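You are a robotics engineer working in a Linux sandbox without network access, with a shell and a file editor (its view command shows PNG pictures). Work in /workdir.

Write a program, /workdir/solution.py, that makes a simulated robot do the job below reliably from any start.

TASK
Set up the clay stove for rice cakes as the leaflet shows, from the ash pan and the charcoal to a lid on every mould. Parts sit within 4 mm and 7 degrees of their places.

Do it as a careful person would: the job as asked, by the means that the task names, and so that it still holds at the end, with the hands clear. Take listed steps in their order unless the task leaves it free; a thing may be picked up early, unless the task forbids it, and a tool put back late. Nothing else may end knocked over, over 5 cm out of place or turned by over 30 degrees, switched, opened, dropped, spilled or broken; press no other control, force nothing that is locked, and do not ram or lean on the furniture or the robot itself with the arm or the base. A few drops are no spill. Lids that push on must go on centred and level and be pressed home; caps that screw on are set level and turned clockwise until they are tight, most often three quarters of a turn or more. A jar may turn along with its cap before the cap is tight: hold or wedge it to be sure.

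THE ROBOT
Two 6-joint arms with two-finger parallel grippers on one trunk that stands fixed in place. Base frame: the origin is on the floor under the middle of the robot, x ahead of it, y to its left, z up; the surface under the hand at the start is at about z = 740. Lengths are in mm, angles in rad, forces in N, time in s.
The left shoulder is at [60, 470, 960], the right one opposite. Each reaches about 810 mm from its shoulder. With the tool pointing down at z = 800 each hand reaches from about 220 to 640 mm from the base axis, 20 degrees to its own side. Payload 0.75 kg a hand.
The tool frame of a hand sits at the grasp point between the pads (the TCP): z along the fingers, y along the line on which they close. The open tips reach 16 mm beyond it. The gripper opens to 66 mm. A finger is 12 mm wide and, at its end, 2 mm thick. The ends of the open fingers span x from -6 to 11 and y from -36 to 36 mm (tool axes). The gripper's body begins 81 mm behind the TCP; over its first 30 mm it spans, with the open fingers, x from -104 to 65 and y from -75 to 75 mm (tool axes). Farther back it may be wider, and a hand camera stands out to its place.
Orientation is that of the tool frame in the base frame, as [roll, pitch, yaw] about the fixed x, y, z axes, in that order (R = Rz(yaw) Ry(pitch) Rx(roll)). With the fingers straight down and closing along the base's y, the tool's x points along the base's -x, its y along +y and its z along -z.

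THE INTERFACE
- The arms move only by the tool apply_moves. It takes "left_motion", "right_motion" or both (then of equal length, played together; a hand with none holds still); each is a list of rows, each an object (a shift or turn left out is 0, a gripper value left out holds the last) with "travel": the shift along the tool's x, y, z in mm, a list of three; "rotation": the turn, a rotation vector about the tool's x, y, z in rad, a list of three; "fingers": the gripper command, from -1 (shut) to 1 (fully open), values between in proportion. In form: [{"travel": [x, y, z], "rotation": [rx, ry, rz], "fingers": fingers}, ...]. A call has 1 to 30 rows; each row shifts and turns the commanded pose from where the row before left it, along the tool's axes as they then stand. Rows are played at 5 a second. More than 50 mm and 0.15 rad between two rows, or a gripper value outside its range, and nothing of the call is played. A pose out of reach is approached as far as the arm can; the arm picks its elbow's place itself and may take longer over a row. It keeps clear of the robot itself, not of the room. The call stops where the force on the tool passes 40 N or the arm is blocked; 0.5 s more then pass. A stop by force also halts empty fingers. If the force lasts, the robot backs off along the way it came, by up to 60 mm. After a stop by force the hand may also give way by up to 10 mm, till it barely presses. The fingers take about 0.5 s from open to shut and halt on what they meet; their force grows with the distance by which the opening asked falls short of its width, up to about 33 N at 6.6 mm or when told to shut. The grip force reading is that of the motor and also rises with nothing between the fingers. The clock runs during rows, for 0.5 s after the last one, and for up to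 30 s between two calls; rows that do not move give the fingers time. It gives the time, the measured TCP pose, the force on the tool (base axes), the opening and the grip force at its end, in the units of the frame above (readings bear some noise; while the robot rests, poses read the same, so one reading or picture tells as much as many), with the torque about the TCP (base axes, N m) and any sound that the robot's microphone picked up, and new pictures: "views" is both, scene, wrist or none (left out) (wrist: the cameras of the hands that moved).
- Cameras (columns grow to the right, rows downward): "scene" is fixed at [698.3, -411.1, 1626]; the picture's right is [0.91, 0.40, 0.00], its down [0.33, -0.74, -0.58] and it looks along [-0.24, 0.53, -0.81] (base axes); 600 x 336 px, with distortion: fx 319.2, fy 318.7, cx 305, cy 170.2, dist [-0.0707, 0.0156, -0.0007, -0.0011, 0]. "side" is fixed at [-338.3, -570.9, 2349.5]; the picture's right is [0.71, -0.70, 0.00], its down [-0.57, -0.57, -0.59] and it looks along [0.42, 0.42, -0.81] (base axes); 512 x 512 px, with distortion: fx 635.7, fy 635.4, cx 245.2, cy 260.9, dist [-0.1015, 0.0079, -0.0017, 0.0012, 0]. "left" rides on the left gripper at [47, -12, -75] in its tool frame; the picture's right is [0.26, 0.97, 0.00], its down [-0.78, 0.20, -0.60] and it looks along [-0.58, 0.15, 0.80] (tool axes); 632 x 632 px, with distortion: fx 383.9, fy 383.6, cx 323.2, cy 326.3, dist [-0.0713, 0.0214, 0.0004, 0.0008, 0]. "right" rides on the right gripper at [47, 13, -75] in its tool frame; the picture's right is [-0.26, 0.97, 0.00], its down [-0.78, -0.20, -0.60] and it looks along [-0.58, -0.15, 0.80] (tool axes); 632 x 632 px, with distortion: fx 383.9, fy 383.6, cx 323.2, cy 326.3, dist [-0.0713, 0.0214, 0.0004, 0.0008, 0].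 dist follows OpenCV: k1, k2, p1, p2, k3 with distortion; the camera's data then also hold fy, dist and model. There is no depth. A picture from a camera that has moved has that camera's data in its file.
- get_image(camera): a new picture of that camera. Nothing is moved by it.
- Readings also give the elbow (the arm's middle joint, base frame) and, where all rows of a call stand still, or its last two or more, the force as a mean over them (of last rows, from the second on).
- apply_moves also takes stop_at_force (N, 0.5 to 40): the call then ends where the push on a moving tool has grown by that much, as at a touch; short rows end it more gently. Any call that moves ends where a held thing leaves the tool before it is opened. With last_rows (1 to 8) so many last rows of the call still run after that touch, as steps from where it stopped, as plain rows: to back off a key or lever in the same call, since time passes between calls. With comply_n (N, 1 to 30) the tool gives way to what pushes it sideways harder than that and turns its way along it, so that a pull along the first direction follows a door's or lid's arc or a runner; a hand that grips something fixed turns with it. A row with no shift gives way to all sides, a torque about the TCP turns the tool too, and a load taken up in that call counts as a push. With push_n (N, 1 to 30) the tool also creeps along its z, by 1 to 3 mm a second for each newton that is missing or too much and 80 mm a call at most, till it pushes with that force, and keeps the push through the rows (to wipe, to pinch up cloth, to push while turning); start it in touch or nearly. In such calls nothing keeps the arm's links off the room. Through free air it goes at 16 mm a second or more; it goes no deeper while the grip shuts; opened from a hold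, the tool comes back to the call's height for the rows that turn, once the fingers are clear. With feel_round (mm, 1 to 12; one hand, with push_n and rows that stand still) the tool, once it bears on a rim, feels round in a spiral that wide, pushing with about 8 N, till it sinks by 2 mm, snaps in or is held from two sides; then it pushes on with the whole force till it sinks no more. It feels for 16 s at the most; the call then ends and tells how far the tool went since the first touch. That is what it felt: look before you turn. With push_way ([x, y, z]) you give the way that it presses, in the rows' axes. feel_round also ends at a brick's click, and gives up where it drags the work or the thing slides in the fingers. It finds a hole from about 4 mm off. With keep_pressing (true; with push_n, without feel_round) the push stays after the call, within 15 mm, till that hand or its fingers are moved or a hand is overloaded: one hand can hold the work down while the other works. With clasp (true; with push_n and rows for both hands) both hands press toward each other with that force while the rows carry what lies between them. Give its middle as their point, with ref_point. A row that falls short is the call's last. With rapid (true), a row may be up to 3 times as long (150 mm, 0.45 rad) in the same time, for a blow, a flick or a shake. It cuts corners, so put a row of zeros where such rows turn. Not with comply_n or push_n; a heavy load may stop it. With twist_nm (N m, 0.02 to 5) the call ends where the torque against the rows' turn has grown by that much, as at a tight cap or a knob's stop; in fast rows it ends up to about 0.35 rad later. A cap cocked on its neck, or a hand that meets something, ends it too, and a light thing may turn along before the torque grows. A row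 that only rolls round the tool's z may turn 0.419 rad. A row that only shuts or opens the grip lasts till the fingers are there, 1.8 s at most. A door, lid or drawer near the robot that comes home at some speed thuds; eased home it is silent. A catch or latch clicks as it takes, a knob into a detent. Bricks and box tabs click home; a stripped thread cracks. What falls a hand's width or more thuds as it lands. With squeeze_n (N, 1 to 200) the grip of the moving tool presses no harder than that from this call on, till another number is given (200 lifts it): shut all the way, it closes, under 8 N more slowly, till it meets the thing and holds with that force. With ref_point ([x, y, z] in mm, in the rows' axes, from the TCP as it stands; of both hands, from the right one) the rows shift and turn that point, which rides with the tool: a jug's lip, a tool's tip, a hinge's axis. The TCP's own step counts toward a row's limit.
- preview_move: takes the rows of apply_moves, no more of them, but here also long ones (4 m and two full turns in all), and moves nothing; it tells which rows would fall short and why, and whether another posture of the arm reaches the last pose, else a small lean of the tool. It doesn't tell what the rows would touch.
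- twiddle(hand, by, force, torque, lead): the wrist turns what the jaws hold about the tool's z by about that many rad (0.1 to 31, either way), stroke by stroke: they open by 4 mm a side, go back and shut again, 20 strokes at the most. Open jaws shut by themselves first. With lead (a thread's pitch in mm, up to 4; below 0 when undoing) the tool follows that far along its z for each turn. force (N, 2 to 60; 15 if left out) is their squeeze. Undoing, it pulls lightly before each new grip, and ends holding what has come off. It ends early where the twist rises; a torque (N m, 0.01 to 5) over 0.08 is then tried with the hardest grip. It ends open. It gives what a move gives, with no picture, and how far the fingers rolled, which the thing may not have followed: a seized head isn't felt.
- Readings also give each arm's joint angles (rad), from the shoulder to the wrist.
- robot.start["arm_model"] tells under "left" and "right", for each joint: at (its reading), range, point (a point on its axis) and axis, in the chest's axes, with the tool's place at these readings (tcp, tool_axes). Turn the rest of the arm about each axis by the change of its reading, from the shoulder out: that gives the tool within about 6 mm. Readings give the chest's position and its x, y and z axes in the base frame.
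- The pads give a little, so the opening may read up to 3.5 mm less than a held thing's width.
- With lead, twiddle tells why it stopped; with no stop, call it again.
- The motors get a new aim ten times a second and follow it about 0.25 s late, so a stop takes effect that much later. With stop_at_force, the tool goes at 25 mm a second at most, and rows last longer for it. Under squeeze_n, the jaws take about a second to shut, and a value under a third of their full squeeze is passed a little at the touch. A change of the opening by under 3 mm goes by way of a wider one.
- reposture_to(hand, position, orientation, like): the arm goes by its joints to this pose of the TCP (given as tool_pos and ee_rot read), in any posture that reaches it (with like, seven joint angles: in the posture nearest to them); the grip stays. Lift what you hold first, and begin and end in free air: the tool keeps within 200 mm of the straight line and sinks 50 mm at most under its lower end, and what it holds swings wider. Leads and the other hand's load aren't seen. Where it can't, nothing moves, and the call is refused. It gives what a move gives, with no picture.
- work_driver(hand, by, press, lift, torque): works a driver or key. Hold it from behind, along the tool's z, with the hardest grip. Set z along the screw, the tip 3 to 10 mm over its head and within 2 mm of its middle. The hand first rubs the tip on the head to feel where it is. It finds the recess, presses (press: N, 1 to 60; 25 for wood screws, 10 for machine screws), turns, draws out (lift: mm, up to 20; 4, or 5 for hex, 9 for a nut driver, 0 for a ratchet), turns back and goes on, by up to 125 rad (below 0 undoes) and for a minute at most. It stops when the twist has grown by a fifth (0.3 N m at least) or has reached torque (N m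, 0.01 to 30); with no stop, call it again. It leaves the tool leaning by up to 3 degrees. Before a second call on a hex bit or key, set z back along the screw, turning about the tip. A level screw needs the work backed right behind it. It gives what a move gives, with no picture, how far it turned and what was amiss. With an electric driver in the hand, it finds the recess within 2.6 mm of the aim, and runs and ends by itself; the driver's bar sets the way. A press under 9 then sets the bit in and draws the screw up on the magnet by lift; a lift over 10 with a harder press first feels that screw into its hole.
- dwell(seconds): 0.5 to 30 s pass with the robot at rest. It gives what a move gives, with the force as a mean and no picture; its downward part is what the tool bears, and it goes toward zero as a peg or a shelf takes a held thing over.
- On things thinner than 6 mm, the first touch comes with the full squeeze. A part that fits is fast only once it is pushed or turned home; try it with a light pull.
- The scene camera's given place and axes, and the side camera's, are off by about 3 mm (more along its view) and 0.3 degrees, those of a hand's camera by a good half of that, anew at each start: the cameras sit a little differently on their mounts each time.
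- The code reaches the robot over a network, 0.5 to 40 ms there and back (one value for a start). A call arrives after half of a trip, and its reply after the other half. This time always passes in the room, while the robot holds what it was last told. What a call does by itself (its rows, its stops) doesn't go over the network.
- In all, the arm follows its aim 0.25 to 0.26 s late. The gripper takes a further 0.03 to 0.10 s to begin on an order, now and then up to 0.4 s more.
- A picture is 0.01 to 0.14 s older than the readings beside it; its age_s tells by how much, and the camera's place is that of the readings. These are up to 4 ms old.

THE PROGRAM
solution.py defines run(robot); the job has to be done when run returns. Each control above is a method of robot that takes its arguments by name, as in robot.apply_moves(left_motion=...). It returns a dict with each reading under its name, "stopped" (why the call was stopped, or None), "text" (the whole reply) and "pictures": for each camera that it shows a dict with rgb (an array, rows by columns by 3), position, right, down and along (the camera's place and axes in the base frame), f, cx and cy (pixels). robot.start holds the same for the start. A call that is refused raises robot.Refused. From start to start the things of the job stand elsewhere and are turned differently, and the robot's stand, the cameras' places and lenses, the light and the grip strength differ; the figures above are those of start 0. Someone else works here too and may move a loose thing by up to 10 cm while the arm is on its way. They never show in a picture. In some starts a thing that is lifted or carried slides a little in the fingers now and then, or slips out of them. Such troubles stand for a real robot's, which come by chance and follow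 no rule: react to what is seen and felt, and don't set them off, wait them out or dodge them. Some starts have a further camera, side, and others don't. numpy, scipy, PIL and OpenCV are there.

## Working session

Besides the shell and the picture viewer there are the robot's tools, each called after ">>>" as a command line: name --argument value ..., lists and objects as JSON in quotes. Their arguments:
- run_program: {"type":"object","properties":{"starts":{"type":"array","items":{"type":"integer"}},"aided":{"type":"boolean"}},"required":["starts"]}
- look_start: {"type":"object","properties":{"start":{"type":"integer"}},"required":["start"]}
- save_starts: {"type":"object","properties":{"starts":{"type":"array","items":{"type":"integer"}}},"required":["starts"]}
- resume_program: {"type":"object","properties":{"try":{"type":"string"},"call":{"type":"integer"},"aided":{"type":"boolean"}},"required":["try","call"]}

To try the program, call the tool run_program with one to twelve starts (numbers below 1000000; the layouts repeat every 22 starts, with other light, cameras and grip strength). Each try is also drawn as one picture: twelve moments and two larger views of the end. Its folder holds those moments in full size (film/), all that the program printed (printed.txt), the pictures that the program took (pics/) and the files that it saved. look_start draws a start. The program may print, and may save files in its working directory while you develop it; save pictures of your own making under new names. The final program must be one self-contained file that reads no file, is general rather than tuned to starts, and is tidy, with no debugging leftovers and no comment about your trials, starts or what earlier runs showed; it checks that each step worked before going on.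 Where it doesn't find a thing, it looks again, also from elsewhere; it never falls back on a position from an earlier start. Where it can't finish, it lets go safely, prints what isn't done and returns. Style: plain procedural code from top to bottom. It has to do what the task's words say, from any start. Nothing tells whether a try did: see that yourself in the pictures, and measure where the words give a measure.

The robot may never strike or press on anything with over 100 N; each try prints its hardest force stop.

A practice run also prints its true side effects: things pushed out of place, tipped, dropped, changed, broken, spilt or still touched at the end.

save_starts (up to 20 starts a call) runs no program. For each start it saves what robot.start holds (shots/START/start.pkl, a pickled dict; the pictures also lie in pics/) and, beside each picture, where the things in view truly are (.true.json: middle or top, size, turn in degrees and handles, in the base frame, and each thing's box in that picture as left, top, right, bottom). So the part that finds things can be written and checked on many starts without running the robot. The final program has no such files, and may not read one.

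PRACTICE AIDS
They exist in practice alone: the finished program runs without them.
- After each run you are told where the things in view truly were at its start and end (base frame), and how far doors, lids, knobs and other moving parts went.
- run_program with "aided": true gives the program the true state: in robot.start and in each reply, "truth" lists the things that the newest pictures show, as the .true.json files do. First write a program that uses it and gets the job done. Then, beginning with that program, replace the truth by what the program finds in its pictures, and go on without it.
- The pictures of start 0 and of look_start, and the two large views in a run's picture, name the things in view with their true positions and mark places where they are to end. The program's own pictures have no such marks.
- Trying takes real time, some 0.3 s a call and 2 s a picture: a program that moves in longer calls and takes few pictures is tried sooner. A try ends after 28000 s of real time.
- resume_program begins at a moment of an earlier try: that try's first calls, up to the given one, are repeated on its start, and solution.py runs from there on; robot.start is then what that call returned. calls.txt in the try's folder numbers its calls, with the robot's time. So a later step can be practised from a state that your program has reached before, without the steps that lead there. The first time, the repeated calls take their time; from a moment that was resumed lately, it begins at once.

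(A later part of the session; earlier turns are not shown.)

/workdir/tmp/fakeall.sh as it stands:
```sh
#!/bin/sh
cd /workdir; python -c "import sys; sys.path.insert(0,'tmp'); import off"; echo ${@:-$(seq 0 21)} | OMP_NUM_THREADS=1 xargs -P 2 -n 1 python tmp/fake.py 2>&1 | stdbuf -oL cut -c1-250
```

```bash
cd /workdir && sed -i 's/t.found=Record(support=1,surprise=0)/t.found=Record(support=1,surprise=0,on_edge=np.ones(len(JAMBS),bool),edges=JAMBS)/' tmp/fakelib.py && (tmp/fakeall.sh > tmp/fakeall.out 2>&1 &) ; cat src/p3_plan.py
```

```text
# ---------------------------------------------------------------- planning

OPEN = 66.0
TABLE_BACK = 680.0
EASY_TORQUE = 10.0  # N m that a shoulder raises with strength to spare
TILTS = np.array([0, 8, 16, 22, 28, 32, 36, 40, 43, 46, 49, 52, 55]) * DEG
ROUND = np.arange(24) * 15 * DEG
SIGHT = np.array([-0.27, 0.0, 0.963])

# For each kind: how far the fingers open round it, from how far off it is looked at, the turns
# at which it fits its seat, and its holds. A hold is the point between the pads and the hand's
# heading, both in the part's axes, and the part's width there. Holds after the first one of a pan,
# mould or lid only serve to fetch it from an awkward place.
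HANDLING = {
    'pan': Record(opening=36.0, distance=130, turns=[0],
                  holds=[((0, -57, 12.5), np.pi / 2, 12.2)] + [((side * 33.5, 10, 14), turn * np.pi / 2, 2.5)
                                                              for side in (-1, 1) for turn in (-1, 1)]),
    'basket': Record(opening=50.0, distance=100, turns=None, holds=[((0, 0, 47), 0, 18.0)]),
    'plate': Record(opening=35.0, distance=150, turns=[0, np.pi],
                    holds=[(hole / 2 + 6.5 * UP, bearing(hole) + side * np.pi / 2, 20.5) for hole in HOLES[1:] for side in (-1, 1)]),
    'mould': Record(opening=OPEN, distance=70, turns=None, holds=[((0, 0, 20), 0, 56.0), ((-3, 0, 20), 0, 56.0)]),
    'lid': Record(opening=44.0, distance=70, turns=None, holds=[((0, 0, 26), 0, 17.8), ((-3, 0, 30), 0, 17.8)]),
}


def finger_points(opening):
    return np.vstack([finger_corners(opening, side)[:9] for side in (-1, 1)])


# The gripper's rail, its camera, the housing opposite the camera, and the wrist.
HAND_BODY = np.vstack([block((-26, 26), (-75, -50, -25, 0, 25, 50, 75), (-81, -100)),
                       block((43, 62), (-22, 0, 22), (-73, -90)), block((-65, -90, -104), (-25, 0, 25), (-85, -140)),
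                       block((-32, 32), (-32, 32), (-130, -165, -200))])
OPEN_HAND = np.vstack([HAND_BODY, finger_points(OPEN), block((-22, 22), (-62, 62), (-50,))])


def is_round(kind):
    return HANDLING[kind].turns is None


def rings_besides(job, *left_out):
    return solids_of([thing for thing in job.things if all(thing is not other for other in left_out)])


def rings_round(job, thing, on_stove):
    """What the fingers must keep clear of at a part. On the stove they may come close to the plate."""
    return rings_besides(job, thing, *parts(job, 'plate') * bool(on_stove))


def supposing(job, changed, *instead):
    """The job as it would be with a part left out, and others in its stead."""
    return Record(arms=job.arms, things=[thing for thing in job.things if thing is not changed] + list(instead))


def imagined(kind, pose):
    return Record(kind=kind, pose=pose, base=None)


def gaps(points, rings):
    """How far each point is from the parts."""
    radial = norm(points[:, None, :2] - rings[:, :2], axis=2)
    across = np.maximum(radial - rings[:, 3], rings[:, 2] - radial)
    upright = np.maximum(points[:, 2:] - rings[:, 5], rings[:, 4] - points[:, 2:])
    return np.maximum(across, upright).min(1, initial=500)


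def stand_gap(points):
    """How far the points are from the robot's deck and the feet of its arms."""
    x, y, z = points[:, 0], np.abs(points[:, 1]), points[:, 2]
    return min(np.max([x - 180, y - 630, z - 845], 0).min(), np.maximum(np.hypot(x - 60, y - 470) - 115, z - 960).min())


def room(arm, pose, q, opening, rings):
    """The least room that fingers, hand and forearm have to spare at this pose and these joints."""
    _, elbow, wrist, as_read = links(q)
    body = np.vstack([carried(pose, HAND_BODY), np.linspace(wrist, elbow, 8)[:6] + arm.shoulder - 38 * UP])
    hand = np.vstack([carried(pose, OPEN_HAND), carried(as_read, OPEN_HAND) + arm.shoulder])
    return min(gaps(carried(pose, finger_points(opening)), rings).min() - 1, gaps(body, rings).min() - 4,
               body[:, 2].min() - TABLE - 4, leaflet_gap(arm, body), stand_gap(hand))


def backed_off(pose, distance):
    return shifted(pose, distance * (0.25 * UP - 0.75 * pose[:3, 2]))


def effort(arm, poses, opening, rings, mass=0.0):
    """How awkward these poses are for the arm with a load of that mass. Infinite where one cannot be taken."""
    total = 0
    for pose in poses:
        if norm(pose[:3, 3] - pose[:3, 2] * HAND - arm.shoulder) > WRIST_REACH + 25:
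            return np.inf
        q = joints_for(arm, pose, 1)
        spare = joint_room(q)
        gap = room(arm, pose, q, opening, rings) + arm.daring if spare > 0 else -1
        if gap < 0:
            return np.inf
        overhang = max(carried(pose, HAND_BODY)[:, 0].max() - TABLE_BACK, 0)
        failures = sum(norm(pose[:3, 3] - bad[:3, 3]) < 150 and np.trace(pose[:3, :3].T @ bad[:3, :3]) > 2.85 for bad in arm.failed_at)
        strain = torques(arm, q)[0][1] + 9.81 * mass * norm(pose[:2, 3] - arm.shoulder[:2]) / 1000
        total = max(total, 6 * abs(q[5]) + 6 * abs(q[3]) + 150 * max(0.25 - spare, 0) + 3 * max(11 - gap, 0)
                    + 0.4 * overhang + 15 * failures + 40 * max(strain - EASY_TORQUE, 0))
    return total


def easiest(options):
    """The (effort, ...) option of least effort, or None."""
    return min((option for option in options if option[0] < np.inf), key=lambda option: option[0], default=None)


def pinch(point, heading, tilt):
    return frame(point, hand_axes(heading, tilt)) @ frame(-PAD)


def upright(pose, turn=0.0):
    return frame(pose[:3, 3], rot_z(bearing(pose[:3, 0]) + turn))


def pick_pose(thing, hold, heading):
    """The tool's pose for a hold. A round part is taken at any heading."""
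    if is_round(thing.kind):
        point = carried(hold, PAD) * UP
        return frame(carried(place(thing), point) - point, rot_z(heading)) @ hold
    return upright(place(thing)) @ hold


def headings_for(arm, point, hold, zero):
    """Headings to try at a round part. A hand that is much tilted has to point away from its shoulder."""
    if hold[2, 2] < -np.cos(30 * DEG):
        return ROUND + zero
    return bearing(point - arm.shoulder) + np.arange(-56, 57, 7) * DEG


def best_pick(job, arm, thing, hold):
    """The easiest heading at which the arm can take a part by this hold."""
    rings = rings_round(job, thing, thing.base)
    headings = headings_for(arm, spot(thing), hold, bearing(place(thing.base or thing)[:3, 0])) if is_round(thing.kind) else [0]
    poses = [(pick_pose(thing, hold, heading), heading) for heading in headings]
    opening = HANDLING[thing.kind].opening
    return easiest((effort(arm, [pose, backed_off(pose, 50)], opening, rings, MASS[thing.kind]), heading) for pose, heading in poses)


def best_drop(job, arm, kind, hold, target, leaving=None):
    """The easiest turn at which the arm can set a part down at the target."""
    how = HANDLING[kind]
    rings = rings_round(job, leaving, target[2, 3] > TABLE + 100)
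    zero = bearing(target[:3, 0])
    turns = headings_for(arm, target[:3, 3], hold, zero) - zero if is_round(kind) else how.turns
    poses = [(target @ frame(0, rot_z(turn)) @ hold, turn) for turn in turns]
    return easiest((effort(arm, [pose, shifted(pose, 35 * UP)], how.opening, rings, MASS[kind]), turn) for pose, turn in poses)


def ways_to_take(job, thing, tilts, fetching):
    """The ways in which an arm can take the part, by growing tilt, each with its effort."""
    holds = HANDLING[thing.kind].holds
    proper = len(holds) if thing.kind == 'plate' else 1
    for tilt in tilts:
        for arm in job.arms:
            for i, (point, heading, width) in enumerate(holds if fetching else holds[:proper]):
                hold = pinch(point, heading, tilt)
                pick = best_pick(job, arm, thing, hold)
                if pick:
                    yield tilt / DEG + pick[0] + 12 * (i >= proper), Record(arm=arm, thing=thing, hold=hold, width=width, heading=pick[1], tilt=tilt)


def plan_move(job, ways, target, drop=best_drop):
    """The easiest of these ways to take a part that also lets it be set down at the target, or None."""
    options = []
    for cost, plan in ways:
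        if options and plan.tilt / DEG + 15 > easiest(options)[0]:
            break
        end = drop(job, plan.arm, plan.thing.kind, plan.hold, target, plan.thing)
        if end:
            options.append((cost + end[0], Record(**vars(plan), turn=end[1], target=target)))
    return easiest(options)


def fetches(job, thing):
    """The easiest ways to take a part only to set it down elsewhere on the table."""
    return sorted(sorted(ways_to_take(job, thing, TILTS, True), key=lambda way: way[0])[:10], key=lambda way: way[1].tilt)


def free_spots(job, kind, remoteness, leaving=None, suits=lambda pose: True):
    """Poses with room for a part on the stretch of table that the parts first stood on, nearest first."""
    rings, body, poses = rings_besides(job, leaving), np.vstack(HULLS[kind]), []
    grid = block(np.arange(job.stove_home[0] + 145 - max(RADIUS[kind], 80), 205 + RADIUS[kind], -20), np.arange(-600, 950, 20), [TABLE])
    for point in sorted(grid[gaps(grid + 5 * UP, rings) > RADIUS[kind] + (25 if is_round(kind) else -10)], key=remoteness):
        if cv2.pointPolygonTest(job.field, tuple(point[:2]), True) > 45 - RADIUS[kind] and all(norm(point - pose[:3, 3]) > 50 for pose in poses):
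            turned = [frame(point, rot_z(turn)) for turn in {'pan': ROUND[::3], 'plate': ROUND[:12:3]}.get(kind, [0])]
            poses += [pose for pose in turned if gaps(carried(pose, body), rings).min() > 7 and suits(pose)]
    return poses


def plan_clearing(job, thing, out_of_the_way):
    """A plan that moves a part to a near spot that is out of the way, or None."""
    spots = free_spots(job, thing.kind, lambda point: norm(point - spot(thing)), thing, out_of_the_way)
    ways = fetches(job, thing)
    return easiest(filter(None, (plan_move(job, ways, pose) for pose in spots[:8])))


def aloft(arm, pose, height):
    """The pose raised to a height and drawn in from the back of the table."""
    out = pose[:3, 3] - arm.shoulder
    reach = 570 + HAND * max(pose[:2, 2] @ out[:2] / norm(out[:2]) - 0.3, 0)
    lifted = shifted(pose, max(height - pose[2, 3], 0) * UP - max(norm(out[:2]) - reach, 0) * way(bearing(out)))
    return within_reach(arm, lifted)


def route(job, arm, goal):
    """The lowest way to the goal that keeps the hand and what it holds clear of everything."""
    start, rings = tool(arm), rings_besides(job)
    load = carried(arm.grasp, np.vstack(HULLS[arm.held.kind])) if arm.held else PAD[None]

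    def spare(pose):
        q, points = joints_for(arm, pose, 1), carried(pose, load)
        return min(room(arm, pose, q, OPEN, rings), gaps(points, rings).min(), stand_gap(points),
                   leaflet_gap(arm, points), 22 + 400 * joint_room(q))

    wanted, ways = min(22, spare(start) - 2, spare(goal) - 2), []
    for height in TABLE + np.array([70, 100, 140, 180, 220, 270]):
        first, last = aloft(arm, start, height), aloft(arm, goal, height)
        across = swing(arm, first, last)
        poses = line(start, first, 35) + across + line(last, goal, 30)
        least = min(min(map(spare, poses)) - wanted, min(map(spare, across[1:-2]), default=22) - 22)
        ways.append((-least, poses))
        if least >= 0:
            break
    return easiest(ways)[1]


def view_pose(arm, target, distance, heading, tilt):
    """The tool's pose at which the camera has the target at that distance, clear of the fingers."""
    axes = hand_axes(heading, tilt)
    side = 1 if arm.name == 'right' else -1
    offset = np.array([47, 12.5 * side, -76]) + distance * (SIGHT - [0, 0.07 * side, 0])
    return within_reach(arm, frame(np.array(target) - axes @ offset, axes))


def best_view(job, arm, target, distance, headings=ROUND, tilts=(-15, 0, 15, 30)):
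    """The easiest pose from which the arm sees the target and stays well clear of the parts, or None."""
    rings, options = rings_besides(job) + [0, 0, -25, 25, 0, 25], []
    for heading in headings:
        for tilt in tilts:
            pose = view_pose(arm, target, distance, heading, tilt * DEG)
            askew = np.cross(carried(inv(pose @ arm.mount), target), inv(arm.mount)[:3, :3] @ SIGHT)
            options.append((effort(arm, [pose], OPEN, rings) + 0.3 * abs(tilt) + 0.4 * norm(askew), pose))
    return easiest(options)
```

```bash
cd /workdir && cat src/p4_work.py | sed -n 1,300p
```

```text
# ---------------------------------------------------------------- going and looking

PARKED = {'left': frame((330, 620, 1040), hand_axes(20 * DEG, 0)), 'right': frame((310, -490, 1040), hand_axes(0, 0))}

# Places on the table to look at, with the hand's heading and tilt in degrees.
SURVEY = [('left', 340, 560, 10, -12), ('left', 480, 350, -70, -8), ('left', 340, 150, 10, -15),
          ('right', 400, -80, 100, -10), ('right', 400, -260, 10, -12), ('right', 620, -130, 30, 0),
          ('right', 340, 60, 30, -10), ('right', 470, -400, -50, -8), ('left', 620, 200, -30, 0),
          ('left', 520, 580, 0, -10), ('left', 380, 800, 70, -10)]


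def move(job, arm, poses, **options):
    if not follow(job, arm, poses, **options):
        raise Trouble(f'the {arm.name} arm was stopped: {job.reply["stopped"] or "out of reach"}')


def settle(job, arm, pose, within, tries=4):
    """Corrects the tool's place until it is that close across, and twice that close in height."""
    for _ in range(tries):
        if norm(miss(arm, pose) * [1, 1, 0.5]) < within:
            break
        move(job, arm, [pose])


def park(job, arm):
    if not arm.parked:
        move(job, arm, route(job, arm, PARKED[arm.name]))
        arm.parked = True


def go(job, arm, goal, **options):
    """Takes the tool to a pose in free air, with the other arm out of the way."""
    for each in job.arms:
        if each.adrift:
            anchor(job, each)
        if each is not arm:
            park(job, each)
    move(job, arm, route(job, arm, goal), **options)


def look_from(job, arm, pose, seek=False):
    go(job, arm, pose, picture=True, opening=None if arm.held else OPEN)
    return look(job, arm, seek)


def look_at(job, target, distance, **choices):
    """Looks at a place with the arm that does so more easily."""
    views = [(best_view(job, arm, target, distance, **choices), arm) for arm in job.arms]
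    best = easiest((view[0] + 15 * arm.parked, view[1], arm) for view, arm in views if view)
    return best and look_from(job, best[2], best[1], seek=True)


def look_for(job, thing, distance, headings=ROUND):
    """Looks where a part should be. A pan in the stove shows only from the front."""
    if thing.kind == 'pan' and thing.base:
        headings = bearing(place(thing)[:3, 1]) + np.array([-25, 0, 25]) * DEG
        look_at(job, carried(place(thing), [0, -50, 20]), 0.8 * distance, headings=headings, tilts=(15, 25, 35))
    else:
        look_at(job, spot(thing) + 100 * UP * (thing.kind == 'stove'), distance, headings=headings)


def survey(job, kinds):
    """Looks over the whole table, in up to three rounds, until the map has every part of these kinds."""
    for shift, turn in ((0, 0), (-45, 35), (45, -35)):
        for name, x, y, heading, tilt in SURVEY:
            if set(kinds) & set(lacking(job)):
                arm = job.arms[name == 'right']
                look_from(job, arm, view_pose(arm, [x, y + shift, TABLE], 400, (heading + turn) * DEG, tilt * DEG), seek=True)


def take_stock(job):
    """Seeks the parts that have gone missing: first near where they were, then all over the table."""
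    if any(thing.misses for thing in job.things):
        for distance, headings in ((300, ROUND), (400, ROUND[3::6]), (240, ROUND[::6])):
            for thing in sorted(job.things, key=lambda thing: thing.kind != 'stove'):
                if thing.misses and thing.kind in lacking(job):
                    look_for(job, thing, distance, headings)
        survey(job, [thing.kind for thing in job.things if thing.misses])
    for thing in [thing for thing in job.things if thing.misses]:
        if thing.kind == 'stove':
            raise Trouble('the stove was not found again')
        forget(job, thing)


# ---------------------------------------------------------------- taking and setting down

def holding(arm):
    return bool(arm.held) and arm.plan.width - 6 < arm.opening < arm.plan.width + 5


def check_hold(job, arm):
    """Makes sure from the last picture that the part is still in the fingers."""
    if not holding(arm):
        raise Trouble(f'the {arm.held.kind} slipped out of the fingers')
    log('  hold', job, arm)


def check_level(job, arm):
    """Makes sure that the held part has not swung so far that the hand would hit something on setting it level."""
    check_hold(job, arm)
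    if lean_of(arm.plan.hold @ arm.grasp) > 11 * DEG:
        raise Trouble(f'the {arm.held.kind} has swung in the fingers')


def check_stove(job, *views):
    """Makes sure that the stove is not missing, and that it or a part on it showed in one of these views."""
    marks = [thing for thing in job.things if thing.kind == 'stove' or thing.seated]
    if stove_of(job).misses or (views and not any(thing.seen is view for thing in marks for view in views)):
        stove_of(job).misses += 1
        raise Trouble('the stove is not where it was seen')


def carry(job, arm, poses, **options):
    """Moves the held part, and looks at it and at what lies ahead."""
    move(job, arm, poses, picture=True, **options)
    look(job, arm)
    check_hold(job, arm)


def check_pick(job, plan, planned):
    """Makes sure from the last picture that the part can be taken as planned, and gives the tool's pose for that."""
    arm, thing = plan.arm, plan.thing
    view = look(job, arm)
    pose = pick_pose(thing, plan.hold, plan.heading)
    log('take', job, arm, plan)
    if thing.seen is not view:
        thing.misses += 1
        raise Trouble(f'the {thing.kind} is not where it was seen')
    if norm(pose[:3, 3] - planned[:3, 3]) > 15:
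        raise Trouble(f'the {thing.kind} has moved')
    if room(arm, pose, joints_for(arm, pose), HANDLING[thing.kind].opening, rings_round(job, thing, thing.base)) + arm.daring < -4:
        raise Trouble(f'something has come in the way of the {thing.kind}')
    return pose


def lift_off(job, arm, pose):
    """Lifts the part that has been gripped at this pose. From under the stove's flaring wall it is first drawn out."""
    axis = spot(stove_of(job))[:2]
    hull = carried(pose @ arm.grasp, np.vstack(HULLS[arm.held.kind]))
    tucked = 0 if arm.held.base else 130 - norm(hull[:, :2] - axis, axis=1).min()
    if tucked > 0:
        pose = shifted(pose, tucked * way(bearing(hull[:, :2].mean(0) - axis)) + 4 * UP)
        move(job, arm, line(tool(arm), pose, 10), touching=True)
    carry(job, arm, line(tool(arm), shifted(pose, 35 * UP), 14))


def take(job, plan):
    """Looks at the part from close by, takes it and lifts it."""
    arm, thing, how = plan.arm, plan.thing, HANDLING[plan.thing.kind]
    pose = pick_pose(thing, plan.hold, plan.heading)
    go(job, arm, within_reach(arm, backed_off(pose, how.distance)), picture=True, opening=OPEN)
    pose = check_pick(job, plan, pose)
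    if how.distance > 70:
        move(job, arm, line(tool(arm), backed_off(pose, 50), 30), picture=True)
        pose = check_pick(job, plan, pose)
    above = backed_off(pose, 22)
    move(job, arm, line(tool(arm), above, 30), opening=how.opening)
    settle(job, arm, above, 2.0)
    move(job, arm, line(above, pose, 12), touching=True)
    if miss(arm, pose)[2] > 4:
        loosen(job, thing, 8, 5 * DEG)
        raise Trouble(f'the fingers landed on the {thing.kind}')
    settle(job, arm, pose, 1.6, 2)
    taken_at = tool(arm)
    grip(job, arm, 0)
    if not plan.width - 5 < arm.opening < plan.width + 3:
        loosen(job, thing, 8, 5 * DEG)
        raise Trouble(f'the fingers missed the {thing.kind}')
    arm.grasp = inv(taken_at) @ pose @ inv(plan.hold)
    arm.grasp[1, 3] = inv(plan.hold)[1, 3]
    arm.held, arm.plan = thing, plan
    forget(job, thing)
    if not (thing.kind == 'pan' and thing.base):
        lift_off(job, arm, pose)


def on_table(pose):
    return frame([*pose[:2, 3], TABLE], upright(pose)[:3, :3])


def let_go(job, arm, base=None):
    """Opens the fingers and puts the part on the map where it was."""
    kind, pose = arm.held.kind, tool(arm) @ arm.grasp
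    arm.held = None
    grip(job, arm, min(arm.plan.width + 12, OPEN))
    if base:
        return remember(job, kind, inv(place(base)) @ pose, [2.5] * 3 + [2 / RADIUS[kind]] * 3, base, 1)
    return remember(job, kind, on_table(pose), ON_TABLE * [3, 3, 1, 1, 1, 0.05], None, 1)


def step_back(job, arm, distance):
    """Draws the open hand off what it has set down, and looks at it."""
    start = tool(arm)
    clear = shifted(start, 16 * UP)
    move(job, arm, line(start, clear, 12), touching=True)
    move(job, arm, line(clear, within_reach(arm, backed_off(clear, distance - 16)), 30), picture=True, opening=OPEN)
    return look(job, arm)


def set_aside(job, arm, target, turn):
    """Sets the held part down on the table."""
    kind = arm.held.kind

    def pose_at(height):
        return shifted(upright(target, turn) @ inv(arm.grasp), height * UP)

    if norm(miss(arm, pose_at(0))) > 45:
        look_from(job, arm, within_reach(arm, pose_at(35)))
        check_hold(job, arm)
    move(job, arm, line(tool(arm), pose_at(0), 10), touching=True)
    let_go(job, arm)
    step_back(job, arm, HANDLING[kind].distance)


def shift_part(job, plan):
    take(job, plan)
    set_aside(job, plan.arm, plan.target, plan.turn)


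def set_in(job, plan, seat):
    """Carries the held part over its seat, looks at both, and lowers it in without pressing on what is below."""
    arm, entry = plan.arm, seat.entry

    def pose_at(height):
        return shifted(upright(aim_at(job, seat), plan.turn) @ inv(arm.grasp), height * UP)

    first = look_from(job, arm, within_reach(arm, pose_at(entry + 25)))
    check_level(job, arm)
    check_stove(job)
    carry(job, arm, line(tool(arm), pose_at(entry), 14))
    check_stove(job, first, arm.view)
    settle(job, arm, pose_at(entry), 1.2)
    move(job, arm, line(pose_at(entry), pose_at(4), 7))
    tips_gap = gaps(carried(pose_at(0), finger_points(OPEN)), solids_of(parts(job, 'plate'))).min()
    last = pose_at(np.clip(1.5 - tips_gap, 0.5, 3))
    for _ in range(3):
        settle(job, arm, pose_at(4), 0.8, 3)
        move(job, arm, [last], touching=True)
        log('  down', np.round(miss(arm, pose_at(0)), 1), 'tips %.1f' % tips_gap)
        if norm(miss(arm, last)[:2]) < 1:
            break
    thing = let_go(job, arm, stove_of(job))
    step_back(job, arm, HANDLING[seat.kind].distance)
    return thing


def note_fall(job, arm):
    """Puts a part that has slipped out on the map below the hand, to be sought there."""
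    kind, stove, pose = arm.held.kind, stove_of(job), upright(tool(arm) @ arm.grasp)
    on_stove = inv(stove.pose) @ pose
    if norm(on_stove[:2, 3]) < (182 if kind == 'pan' else 120):
        on_stove[2, 3] = LEVEL.get(kind, 5)
        fallen = remember(job, kind, on_stove, [6, 6, 5, 0.1, 0.1, 0.1], stove)
    else:
        fallen = remember(job, kind, on_table(pose), ON_TABLE * [8, 8, 1, 1, 1, 0.1])
    fallen.misses, arm.held = 1, None


def put_down(job, arm):
    """Sets the held part down on the table: where it is if it hangs low and clear, or else on the nearest free spot."""
    pose, kind = tool(arm) @ arm.grasp, arm.held.kind
    underside = carried(on_table(pose), np.vstack(HULLS[kind]))
    if pose[2, 3] < TABLE + 40 and gaps(underside, rings_besides(job)).min() > 3:
        return set_aside(job, arm, on_table(pose), 0)
    lift_clear(job, arm)
    spots = free_spots(job, kind, lambda point: norm(point - pose[:3, 3]))[:40]
    drops = [(best_drop(job, arm, kind, inv(arm.grasp), target), target) for target in spots]
    best = easiest((drop[0] + 0.3 * norm((target - pose)[:3, 3]), target, drop[1]) for drop, target in drops if drop)
    if not best:
        raise Trouble(f'there is no room to put the {kind} down')
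    set_aside(job, arm, best[1], best[2])


def lift_clear(job, arm):
    if tool(arm)[2, 3] < TABLE + 220:
        follow(job, arm, line(tool(arm), within_reach(arm, backed_off(tool(arm), 45)), 15), touching=True)


def recover(job):
    """After a trouble, empties both hands and lifts them clear."""
    for arm in sorted(job.arms, key=lambda arm: bool(arm.held)):
        if not arm.parked:
            arm.failed_at.append(tool(arm))
        if arm.held and not holding(arm):
            note_fall(job, arm)
        if not arm.held:
            grip(job, arm, max(arm.opening + 8, 30) if arm.opening < 58 else OPEN)
            lift_clear(job, arm)
        elif arm.held.kind == 'pan' and in_doorway(job, arm):
            leave_pan(job, arm)
        else:
            put_down(job, arm)


# ---------------------------------------------------------------- the stove and the ash pan

# The doorway is only 3 mm wider than the pan. So the pan goes in askew, one corner first, is laid
# against that corner's jamb and only then straightened. Each row gives, for the pan's nose: the
```

```bash
cd /workdir && cat src/p4_work.py | sed -n 301,600p
```

```text
# distance from home, the height over the sill, the shift to the side and the skew in degrees.
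PAN_WAY = np.array([(140, 45, -2.5, 13), (128, 16, -2.5, 13), (128, -3, -2.5, 13),
                    (126, 2.3, -2.5, 13), (122.5, 2.3, -2.5, 13), (119.5, 2.3, -2.5, 13),
                    (116, 2.3, -2.5, 13), (112, 1.8, -2.5, 13), (108.5, 1, -1.5, 13), (106, 0.5, 1.5, 13), (104, 0, 4, 13),
                    (101.5, 0, 4.5, 10), (99, 0, 5, 7), (96, 0, 5, 4.5), (92, 0, 4, 2), (87, 0, 2, 0),
                    (60, 0, 0, 0), (30, 0, 0, 0), (0, 0, 0, 0)])
PAN_DOWN, PAN_AIM, PAN_CORNER, PAN_STRAIGHTEN = PAN_WAY[:3], PAN_WAY[3:6], PAN_WAY[6:11], PAN_WAY[11:16]

# Dragged by its rim, the stove turns about a point this far beyond its middle, and trails the hand.
DRAG_PIVOT, DRAG_LAG = 75.0, 3 * DEG


def stove_of(job):
    return parts(job, 'stove')[0]


def find_doorway(job):
    """The notches give the stove's turn but for half a round. A look at its wall settles that."""
    for distance in (270, 320, 230):
        stove, options = stove_of(job), []
        for flip in (0, np.pi):
            pose = upright(stove.pose, flip)
            headings = bearing(pose[:3, 1]) + np.array([-40, -20, 0, 20, 40]) * DEG
            for arm in job.arms:
                view = best_view(job, arm, carried(pose, [0, -110, 35]), distance, headings, (15, 25))
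                options += [(view[0], view[1], arm, flip)] if view else []
        if not options:
            continue
        _, pose, arm, flip = easiest(options)
        view = look_from(job, arm, pose)
        pose = inv(camera(arm)) @ upright(stove.pose, flip)
        score = match(view, np.r_[JAMBS, LINTEL], pose)
        log('door', flip, round(score, 2))
        if stove.seen is view and in_sight(view, JAMBS, pose).mean() > 0.7 and not 0.25 < score < 0.4:
            if (score > 0.3) == bool(flip):
                turn_half_round(job, stove)
            return
    raise Trouble("the stove's opening was not found")


def pan_drawn(out, rise=0, side=0, skew=0):
    """The pan's pose from its home, for a row of its way. Its handle goes up as it comes out."""
    dip = 2 * DEG * np.clip((out - 15) / 50, 0, 1)
    return frame(PAN_NOSE + [side, -out, rise], rot_z(skew * DEG) @ rot_x(-dip)) @ frame(-PAN_NOSE)


def pan_way(job, arm, kind, hold, target, *ignored):
    """The effort of sliding the pan home along its own axis, or None. A nearly straight wrist steers badly."""
    poses = [target @ pan_drawn(*row) for row in PAN_WAY[[0, 2, 10, 15, 16, 18]]]
    outline = np.vstack([carried(pose, np.vstack(HULLS['pan'])) for pose in poses])
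    if gaps(outline, rings_besides(job, stove_of(job), *ignored)).min() < 0:
        return None
    straight = 150 * max(0.45 - joints_for(arm, poses[1] @ hold, 1)[4], 0)
    return easiest([(straight + effort(arm, [pose @ hold for pose in poses[:2] + poses[3::2]], 24, rings_besides(job, *ignored)), 0.0)])


def pans_lane(stove_pose):
    """Points that the pan and the hand pass on their way into the stove."""
    hand = carried(pinch(*HANDLING['pan'].holds[0][:2], 28 * DEG), np.vstack([HAND_BODY, finger_points(24)]))
    points = np.vstack(HULLS['pan'] + [hand])
    return np.vstack([carried(stove_pose @ PAN_HOME @ pan_drawn(*row), points) for row in PAN_WAY[[2, 10, 15, 16, 17]]])


def in_pans_way(job, stove_pose):
    lane = pans_lane(stove_pose)
    return [thing for thing in job.things if thing.kind not in ('stove', 'pan') and gaps(lane, solids_of([thing])).min() < 12]


def turn_wanted(job):
    """The turn of the stove after which the pan can be slid in with room to spare, best the way of the last turn."""
    stove, pan = stove_of(job), parts(job, 'pan')[0]
    arm, turns = nearer_arm(job, place(pan)), np.arange(-180, 180, 5) * DEG
    efforts = np.full(len(turns), np.inf)
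    for i, turn in enumerate(turns):
        pose = upright(stove.pose, turn)
        crowd, lane = in_pans_way(job, pose), pans_lane(pose)
        clearing = sum(10 + 0.3 * max(RADIUS[thing.kind] - norm(lane - spot(thing), axis=1).min(), 0) for thing in crowd)
        for tilt in TILTS[3:5]:
            found = pan_way(job, arm, 'pan', pinch(*HANDLING['pan'].holds[0][:2], tilt), pose @ PAN_HOME, pan, *crowd)
            efforts[i] = min(efforts[i], found[0] + tilt / DEG + clearing) if found else efforts[i]
    options = [(efforts[len(turns) // 2] - 15, 0.0)]
    for spread in (0, 1, 2):
        worst = np.max([np.roll(efforts, step) for step in range(-spread, spread + 1)], 0)
        options += zip(worst + 20 * (2 - spread) + (0.15 + 0.5 * (turns * job.last_turn < 0)) * np.abs(turns) / DEG, turns)
    if not easiest(options):
        raise Trouble('there is no room to slide the pan in')
    log('turn wanted', np.round(np.array(easiest(options)) / [1, DEG]), 'now', np.round(options[0][0] + 15), 'door', round(bearing(-stove.pose[:3, 1]) / DEG))
    return easiest(options)[1]


def crampedness(job, shift):
    """How hard the small parts round the stove are to fetch, were the stove shifted so and full of lids."""
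    stove = stove_of(job)
    pose = shifted(stove.pose, shift)
    total = 2 * max(norm(pose[:3, 3] - job.stove_home) - 42, 0) + 3 * max(135 - gaps(pose[None, :3, 3] + 5 * UP, rings_besides(job, stove))[0], 0)
    for thing in parts(job, 'mould') + parts(job, 'lid'):
        if norm(spot(thing) - job.stove_home) < (340 if spot(thing)[0] > job.stove_home[0] + 60 else 240):
            alone = Record(arms=job.arms, things=[imagined('stove', pose), imagined('all lids', pose)])
            total += min([cost for cost, _ in islice(ways_to_take(alone, thing, TILTS[::2], True), 4)] + [200])
    return total


def stove_goal(job):
    """The spot, within 4 cm of where the stove stands, at which it is least in the way."""
    shifts = [np.zeros(3)] + [length * way(angle * DEG) for length in (20, 38) for angle in (90, 135, 180)]
    return spot(stove_of(job)) + min(shifts, key=lambda shift: crampedness(job, shift) + 0.3 * norm(shift))


def rim_places(job):
    """The directions from the stove's middle in which its rim can be pinched, clear of the notches."""
    return [stove_of(job).pose[:3, :3] @ way(angle) for angle in ROUND if abs(np.sin(angle)) > 0.3]


def turning_strokes(job, by):
    """The strokes that turn the stove by an angle, each with a cost for where it takes the stove."""
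    stove, strokes = stove_of(job), []
    for out in rim_places(job):
        steps = [spun(np.eye(4), spot(stove) - DRAG_PIVOT * out, by * share) for share in eased(int(abs(by) / (3.5 * DEG)) + 2)]
        after = carried(steps[-1], spot(stove))
        astray = norm(after - job.stove_goal) + max(after[0] - job.stove_home[0] - 15, 0)
        strokes.append((astray + 2 * max(150 - gaps(after[None] + 5 * UP, rings_besides(job, stove))[0], 0), out, steps))
    return strokes


def pulling_strokes(job, shift):
    """The strokes that shift the stove, best by the rim that leads."""
    steps = [frame(shift * (1 + 4 / norm(shift)) * share) for share in eased(int(norm(shift) / 8) + 2)]
    return [(100 * norm(out - shift / norm(shift)), out, steps) for out in rim_places(job) if abs(out @ shift) > 0.8 * norm(shift)]


def drag_stove(job, strokes, insist=False):
    """Pinches the stove's rim and drags it by the easiest of these strokes. To insist is to add what the soft arm gave."""
    stove, options = stove_of(job), []
    rings = rings_besides(job, stove)
    for cost, out, steps in strokes:
        for arm in job.arms:
            for side in (-1, 1):
                for tilt in (0, 15 * DEG):
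                    start = pinch(spot(stove) + 120 * out + 118 * UP, bearing(out) + side * np.pi / 2, tilt)
                    poses = [backed_off(start, 50), start, steps[len(steps) // 2] @ start, steps[-1] @ start]
                    options.append((cost + effort(arm, poses, 36, rings) + 15 * arm.parked + tilt / DEG, arm, inv(stove.pose) @ start, steps))
    if not easiest(options):
        raise Trouble("the stove's rim is out of reach")
    _, arm, hold, steps = easiest(options)
    before = stove.pose
    check_stove(job, look_from(job, arm, within_reach(arm, backed_off(stove.pose @ hold, 110))))
    stove = stove_of(job)
    if norm(spot(stove) - before[:3, 3]) > 15:
        raise Trouble('the stove has moved')
    start = stove.pose @ hold
    move(job, arm, line(tool(arm), backed_off(start, 16), 30), opening=36)
    settle(job, arm, backed_off(start, 16), 2.0)
    move(job, arm, line(tool(arm), start, 8), touching=True)
    grip(job, arm, 0)
    stove.misses = 1
    if not 7 < arm.opening < 30:
        raise Trouble("the fingers missed the stove's rim")
    start = tool(arm)
    end = steps[-1] @ start
    if follow(job, arm, [step @ start for step in steps], touching=True) and insist:
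        follow(job, arm, line(end, shifted(end, -miss(arm, end) * [1, 1, 0]), 8), touching=True)
    stove.pose = on_table(tool(arm) @ inv(start) @ stove.pose)
    loosen(job, stove, 10, 6 * DEG)
    play(job, arm, [resting_command(arm)])
    grip(job, arm, 40)
    move(job, arm, line(tool(arm), within_reach(arm, shifted(tool(arm), 50 * UP)), 20))
    take_stock(job)
    log('drag', np.round(step_of(steps[-1])[5] / DEG), 'turned', np.round(step_of(stove_of(job).pose @ inv(before))[5] / DEG, 1), 'shift', np.round((stove_of(job).pose - before)[:2, 3]), 'planned', np.round((steps[-1] @ before - before)[:2, 3]), 'from home', np.round(spot(stove_of(job)) - job.stove_home)[:2], 'goal', np.round(job.stove_goal - job.stove_home)[:2])


def make_way_for_pan(job):
    """Turns the stove's opening toward free table, pulls it out of the arms' way, and clears its opening."""
    for _ in range(10):
        turn, shift = turn_wanted(job), (job.stove_goal - spot(stove_of(job))) * [1, 1, 0]
        if turn:
            job.last_turn = turn
            drag_stove(job, turning_strokes(job, turn / np.ceil(abs(turn) / (36 * DEG)) + DRAG_LAG * np.sign(turn)))
        elif job.pulls < 3 and norm(shift) > 10 and crampedness(job, np.zeros(3)) > crampedness(job, shift) + 15:
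            job.pulls += 1
            drag_stove(job, pulling_strokes(job, shift), insist=True)
        else:
            break
    lane = pans_lane(stove_of(job).pose)
    for thing in in_pans_way(job, stove_of(job).pose):
        best = plan_clearing(job, thing, lambda pose: gaps(lane, solids_of([imagined(thing.kind, pose)])).min() > 18)
        if best:
            shift_part(job, best[1])


def check_doorway(job, plan):
    """Looks from where the hand will hold the pan, and makes sure that the jambs are where the map has them."""
    check_stove(job, look_from(job, plan.arm, plan.target @ pan_drawn(*PAN_WAY[0]) @ plan.hold))
    log('rehearse', job, plan.arm)
    stove = stove_of(job)
    jambs = stove.found.on_edge[np.isin(stove.found.edges[:, 0], JAMBS[:, 0])]
    if jambs.sum() < 0.4 * len(jambs):
        loosen(job, stove, 3, 8 * DEG)
        stove.misses = 1
        take_stock(job)
        find_doorway(job)
        raise Trouble("the stove's opening is not where it was seen")
    if norm(carried(stove.pose, PAN_HOME[:3, 3]) - plan.target[:3, 3]) > 15:
        raise Trouble('the stove has moved')


def pan_nose(job, arm):
    """Where the nose of the held pan is: its distance from home, its height over the sill and its shift to the side."""
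    side, along, rise = carried(inv(upright(stove_of(job).pose) @ PAN_HOME) @ tool(arm) @ arm.grasp, PAN_NOSE) - PAN_NOSE
    return np.array([-along, rise, side])


def in_doorway(job, arm):
    out, rise, side = pan_nose(job, arm)
    return out < 120 and abs(rise) < 15 and abs(side) < 30


def leave_pan(job, arm):
    """Lets go of the pan in the stove, draws the hand back and looks. The pan's place counts only if the stove shows too."""
    thing = let_go(job, arm, stove_of(job))
    loosen(job, stove_of(job), 3, 2 * DEG)
    out = shifted(tool(arm), -45 * tool(arm)[:3, 2])
    move(job, arm, line(tool(arm), out, 15), touching=True)
    move(job, arm, line(out, backed_off(out, 50), 30), picture=True, opening=OPEN)
    view = look(job, arm)
    if stove_of(job).seen is not view:
        stove_of(job).misses, thing.seen = 1, None
    return thing


def enter_doorway(job, arm, pose_at, offset):
    """Aims the pan at the doorway by sight and feeds its nose in. Tells whether it went in."""
    carry(job, arm, line(tool(arm), pose_at(PAN_DOWN[2]), 10))
    for _ in range(3):
        for i, row in enumerate(PAN_AIM + offset):
            (carry if i else move)(job, arm, [pose_at(row)])
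            log('  nose', np.round(pan_nose(job, arm), 1))
        if (np.abs(pan_nose(job, arm) - row[:3]) < [5, 1.3, 2.5]).all():
            break
    check_stove(job)
    for rows, slack in ((PAN_CORNER, 6.5), (PAN_STRAIGHTEN, 7)):
        move(job, arm, [pose_at(row) for row in rows + offset], touching=True)
        log('  in', offset, np.round(pan_nose(job, arm), 1), job.reply[arm.name + '_force'])
        if pan_nose(job, arm)[0] > rows[-1, 0] + slack:
            loosen(job, stove_of(job), 3, 1.5 * DEG)
            return False
    return True


def slide_in(job, plan, seat):
    """Brings the held pan to the doorway and slides it home. Where it is held up, it aims anew."""
    arm = plan.arm

    def pose_at(row):
        return seat_pose(job, seat) @ pan_drawn(*row) @ inv(arm.grasp)

    if not plan.thing.base:
        look_from(job, arm, pose_at(PAN_DOWN[0]))
        check_level(job, arm)
        check_stove(job)
        move(job, arm, line(tool(arm), pose_at(PAN_DOWN[1]), 14))
    for higher, aside in ((0, 0), (0, 0), (-1.5, 0), (0, 2.5), (0, -2.5), (1.5, 0), (-3, 0), (3, 0), (None, None)):
        if pan_nose(job, arm)[0] < 95:
            break
        if in_doorway(job, arm):
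            move(job, arm, line(tool(arm), shifted(tool(arm), (pan_nose(job, arm)[0] - 128) * seat_pose(job, seat)[:3, 1]), 10), touching=True)
        if higher is None:
            raise Trouble('the pan did not go into the opening')
        if enter_doorway(job, arm, pose_at, np.array([0, higher, aside, 0])):
            break
    start = pan_nose(job, arm)[0]
    move(job, arm, [pose_at([start - (start + 5) * share]) for share in eased(int(start / 12) + 2)], touching=True)
    log('  home', np.round(pan_nose(job, arm), 1), job.reply[arm.name + '_force'])
    return leave_pan(job, arm)
```

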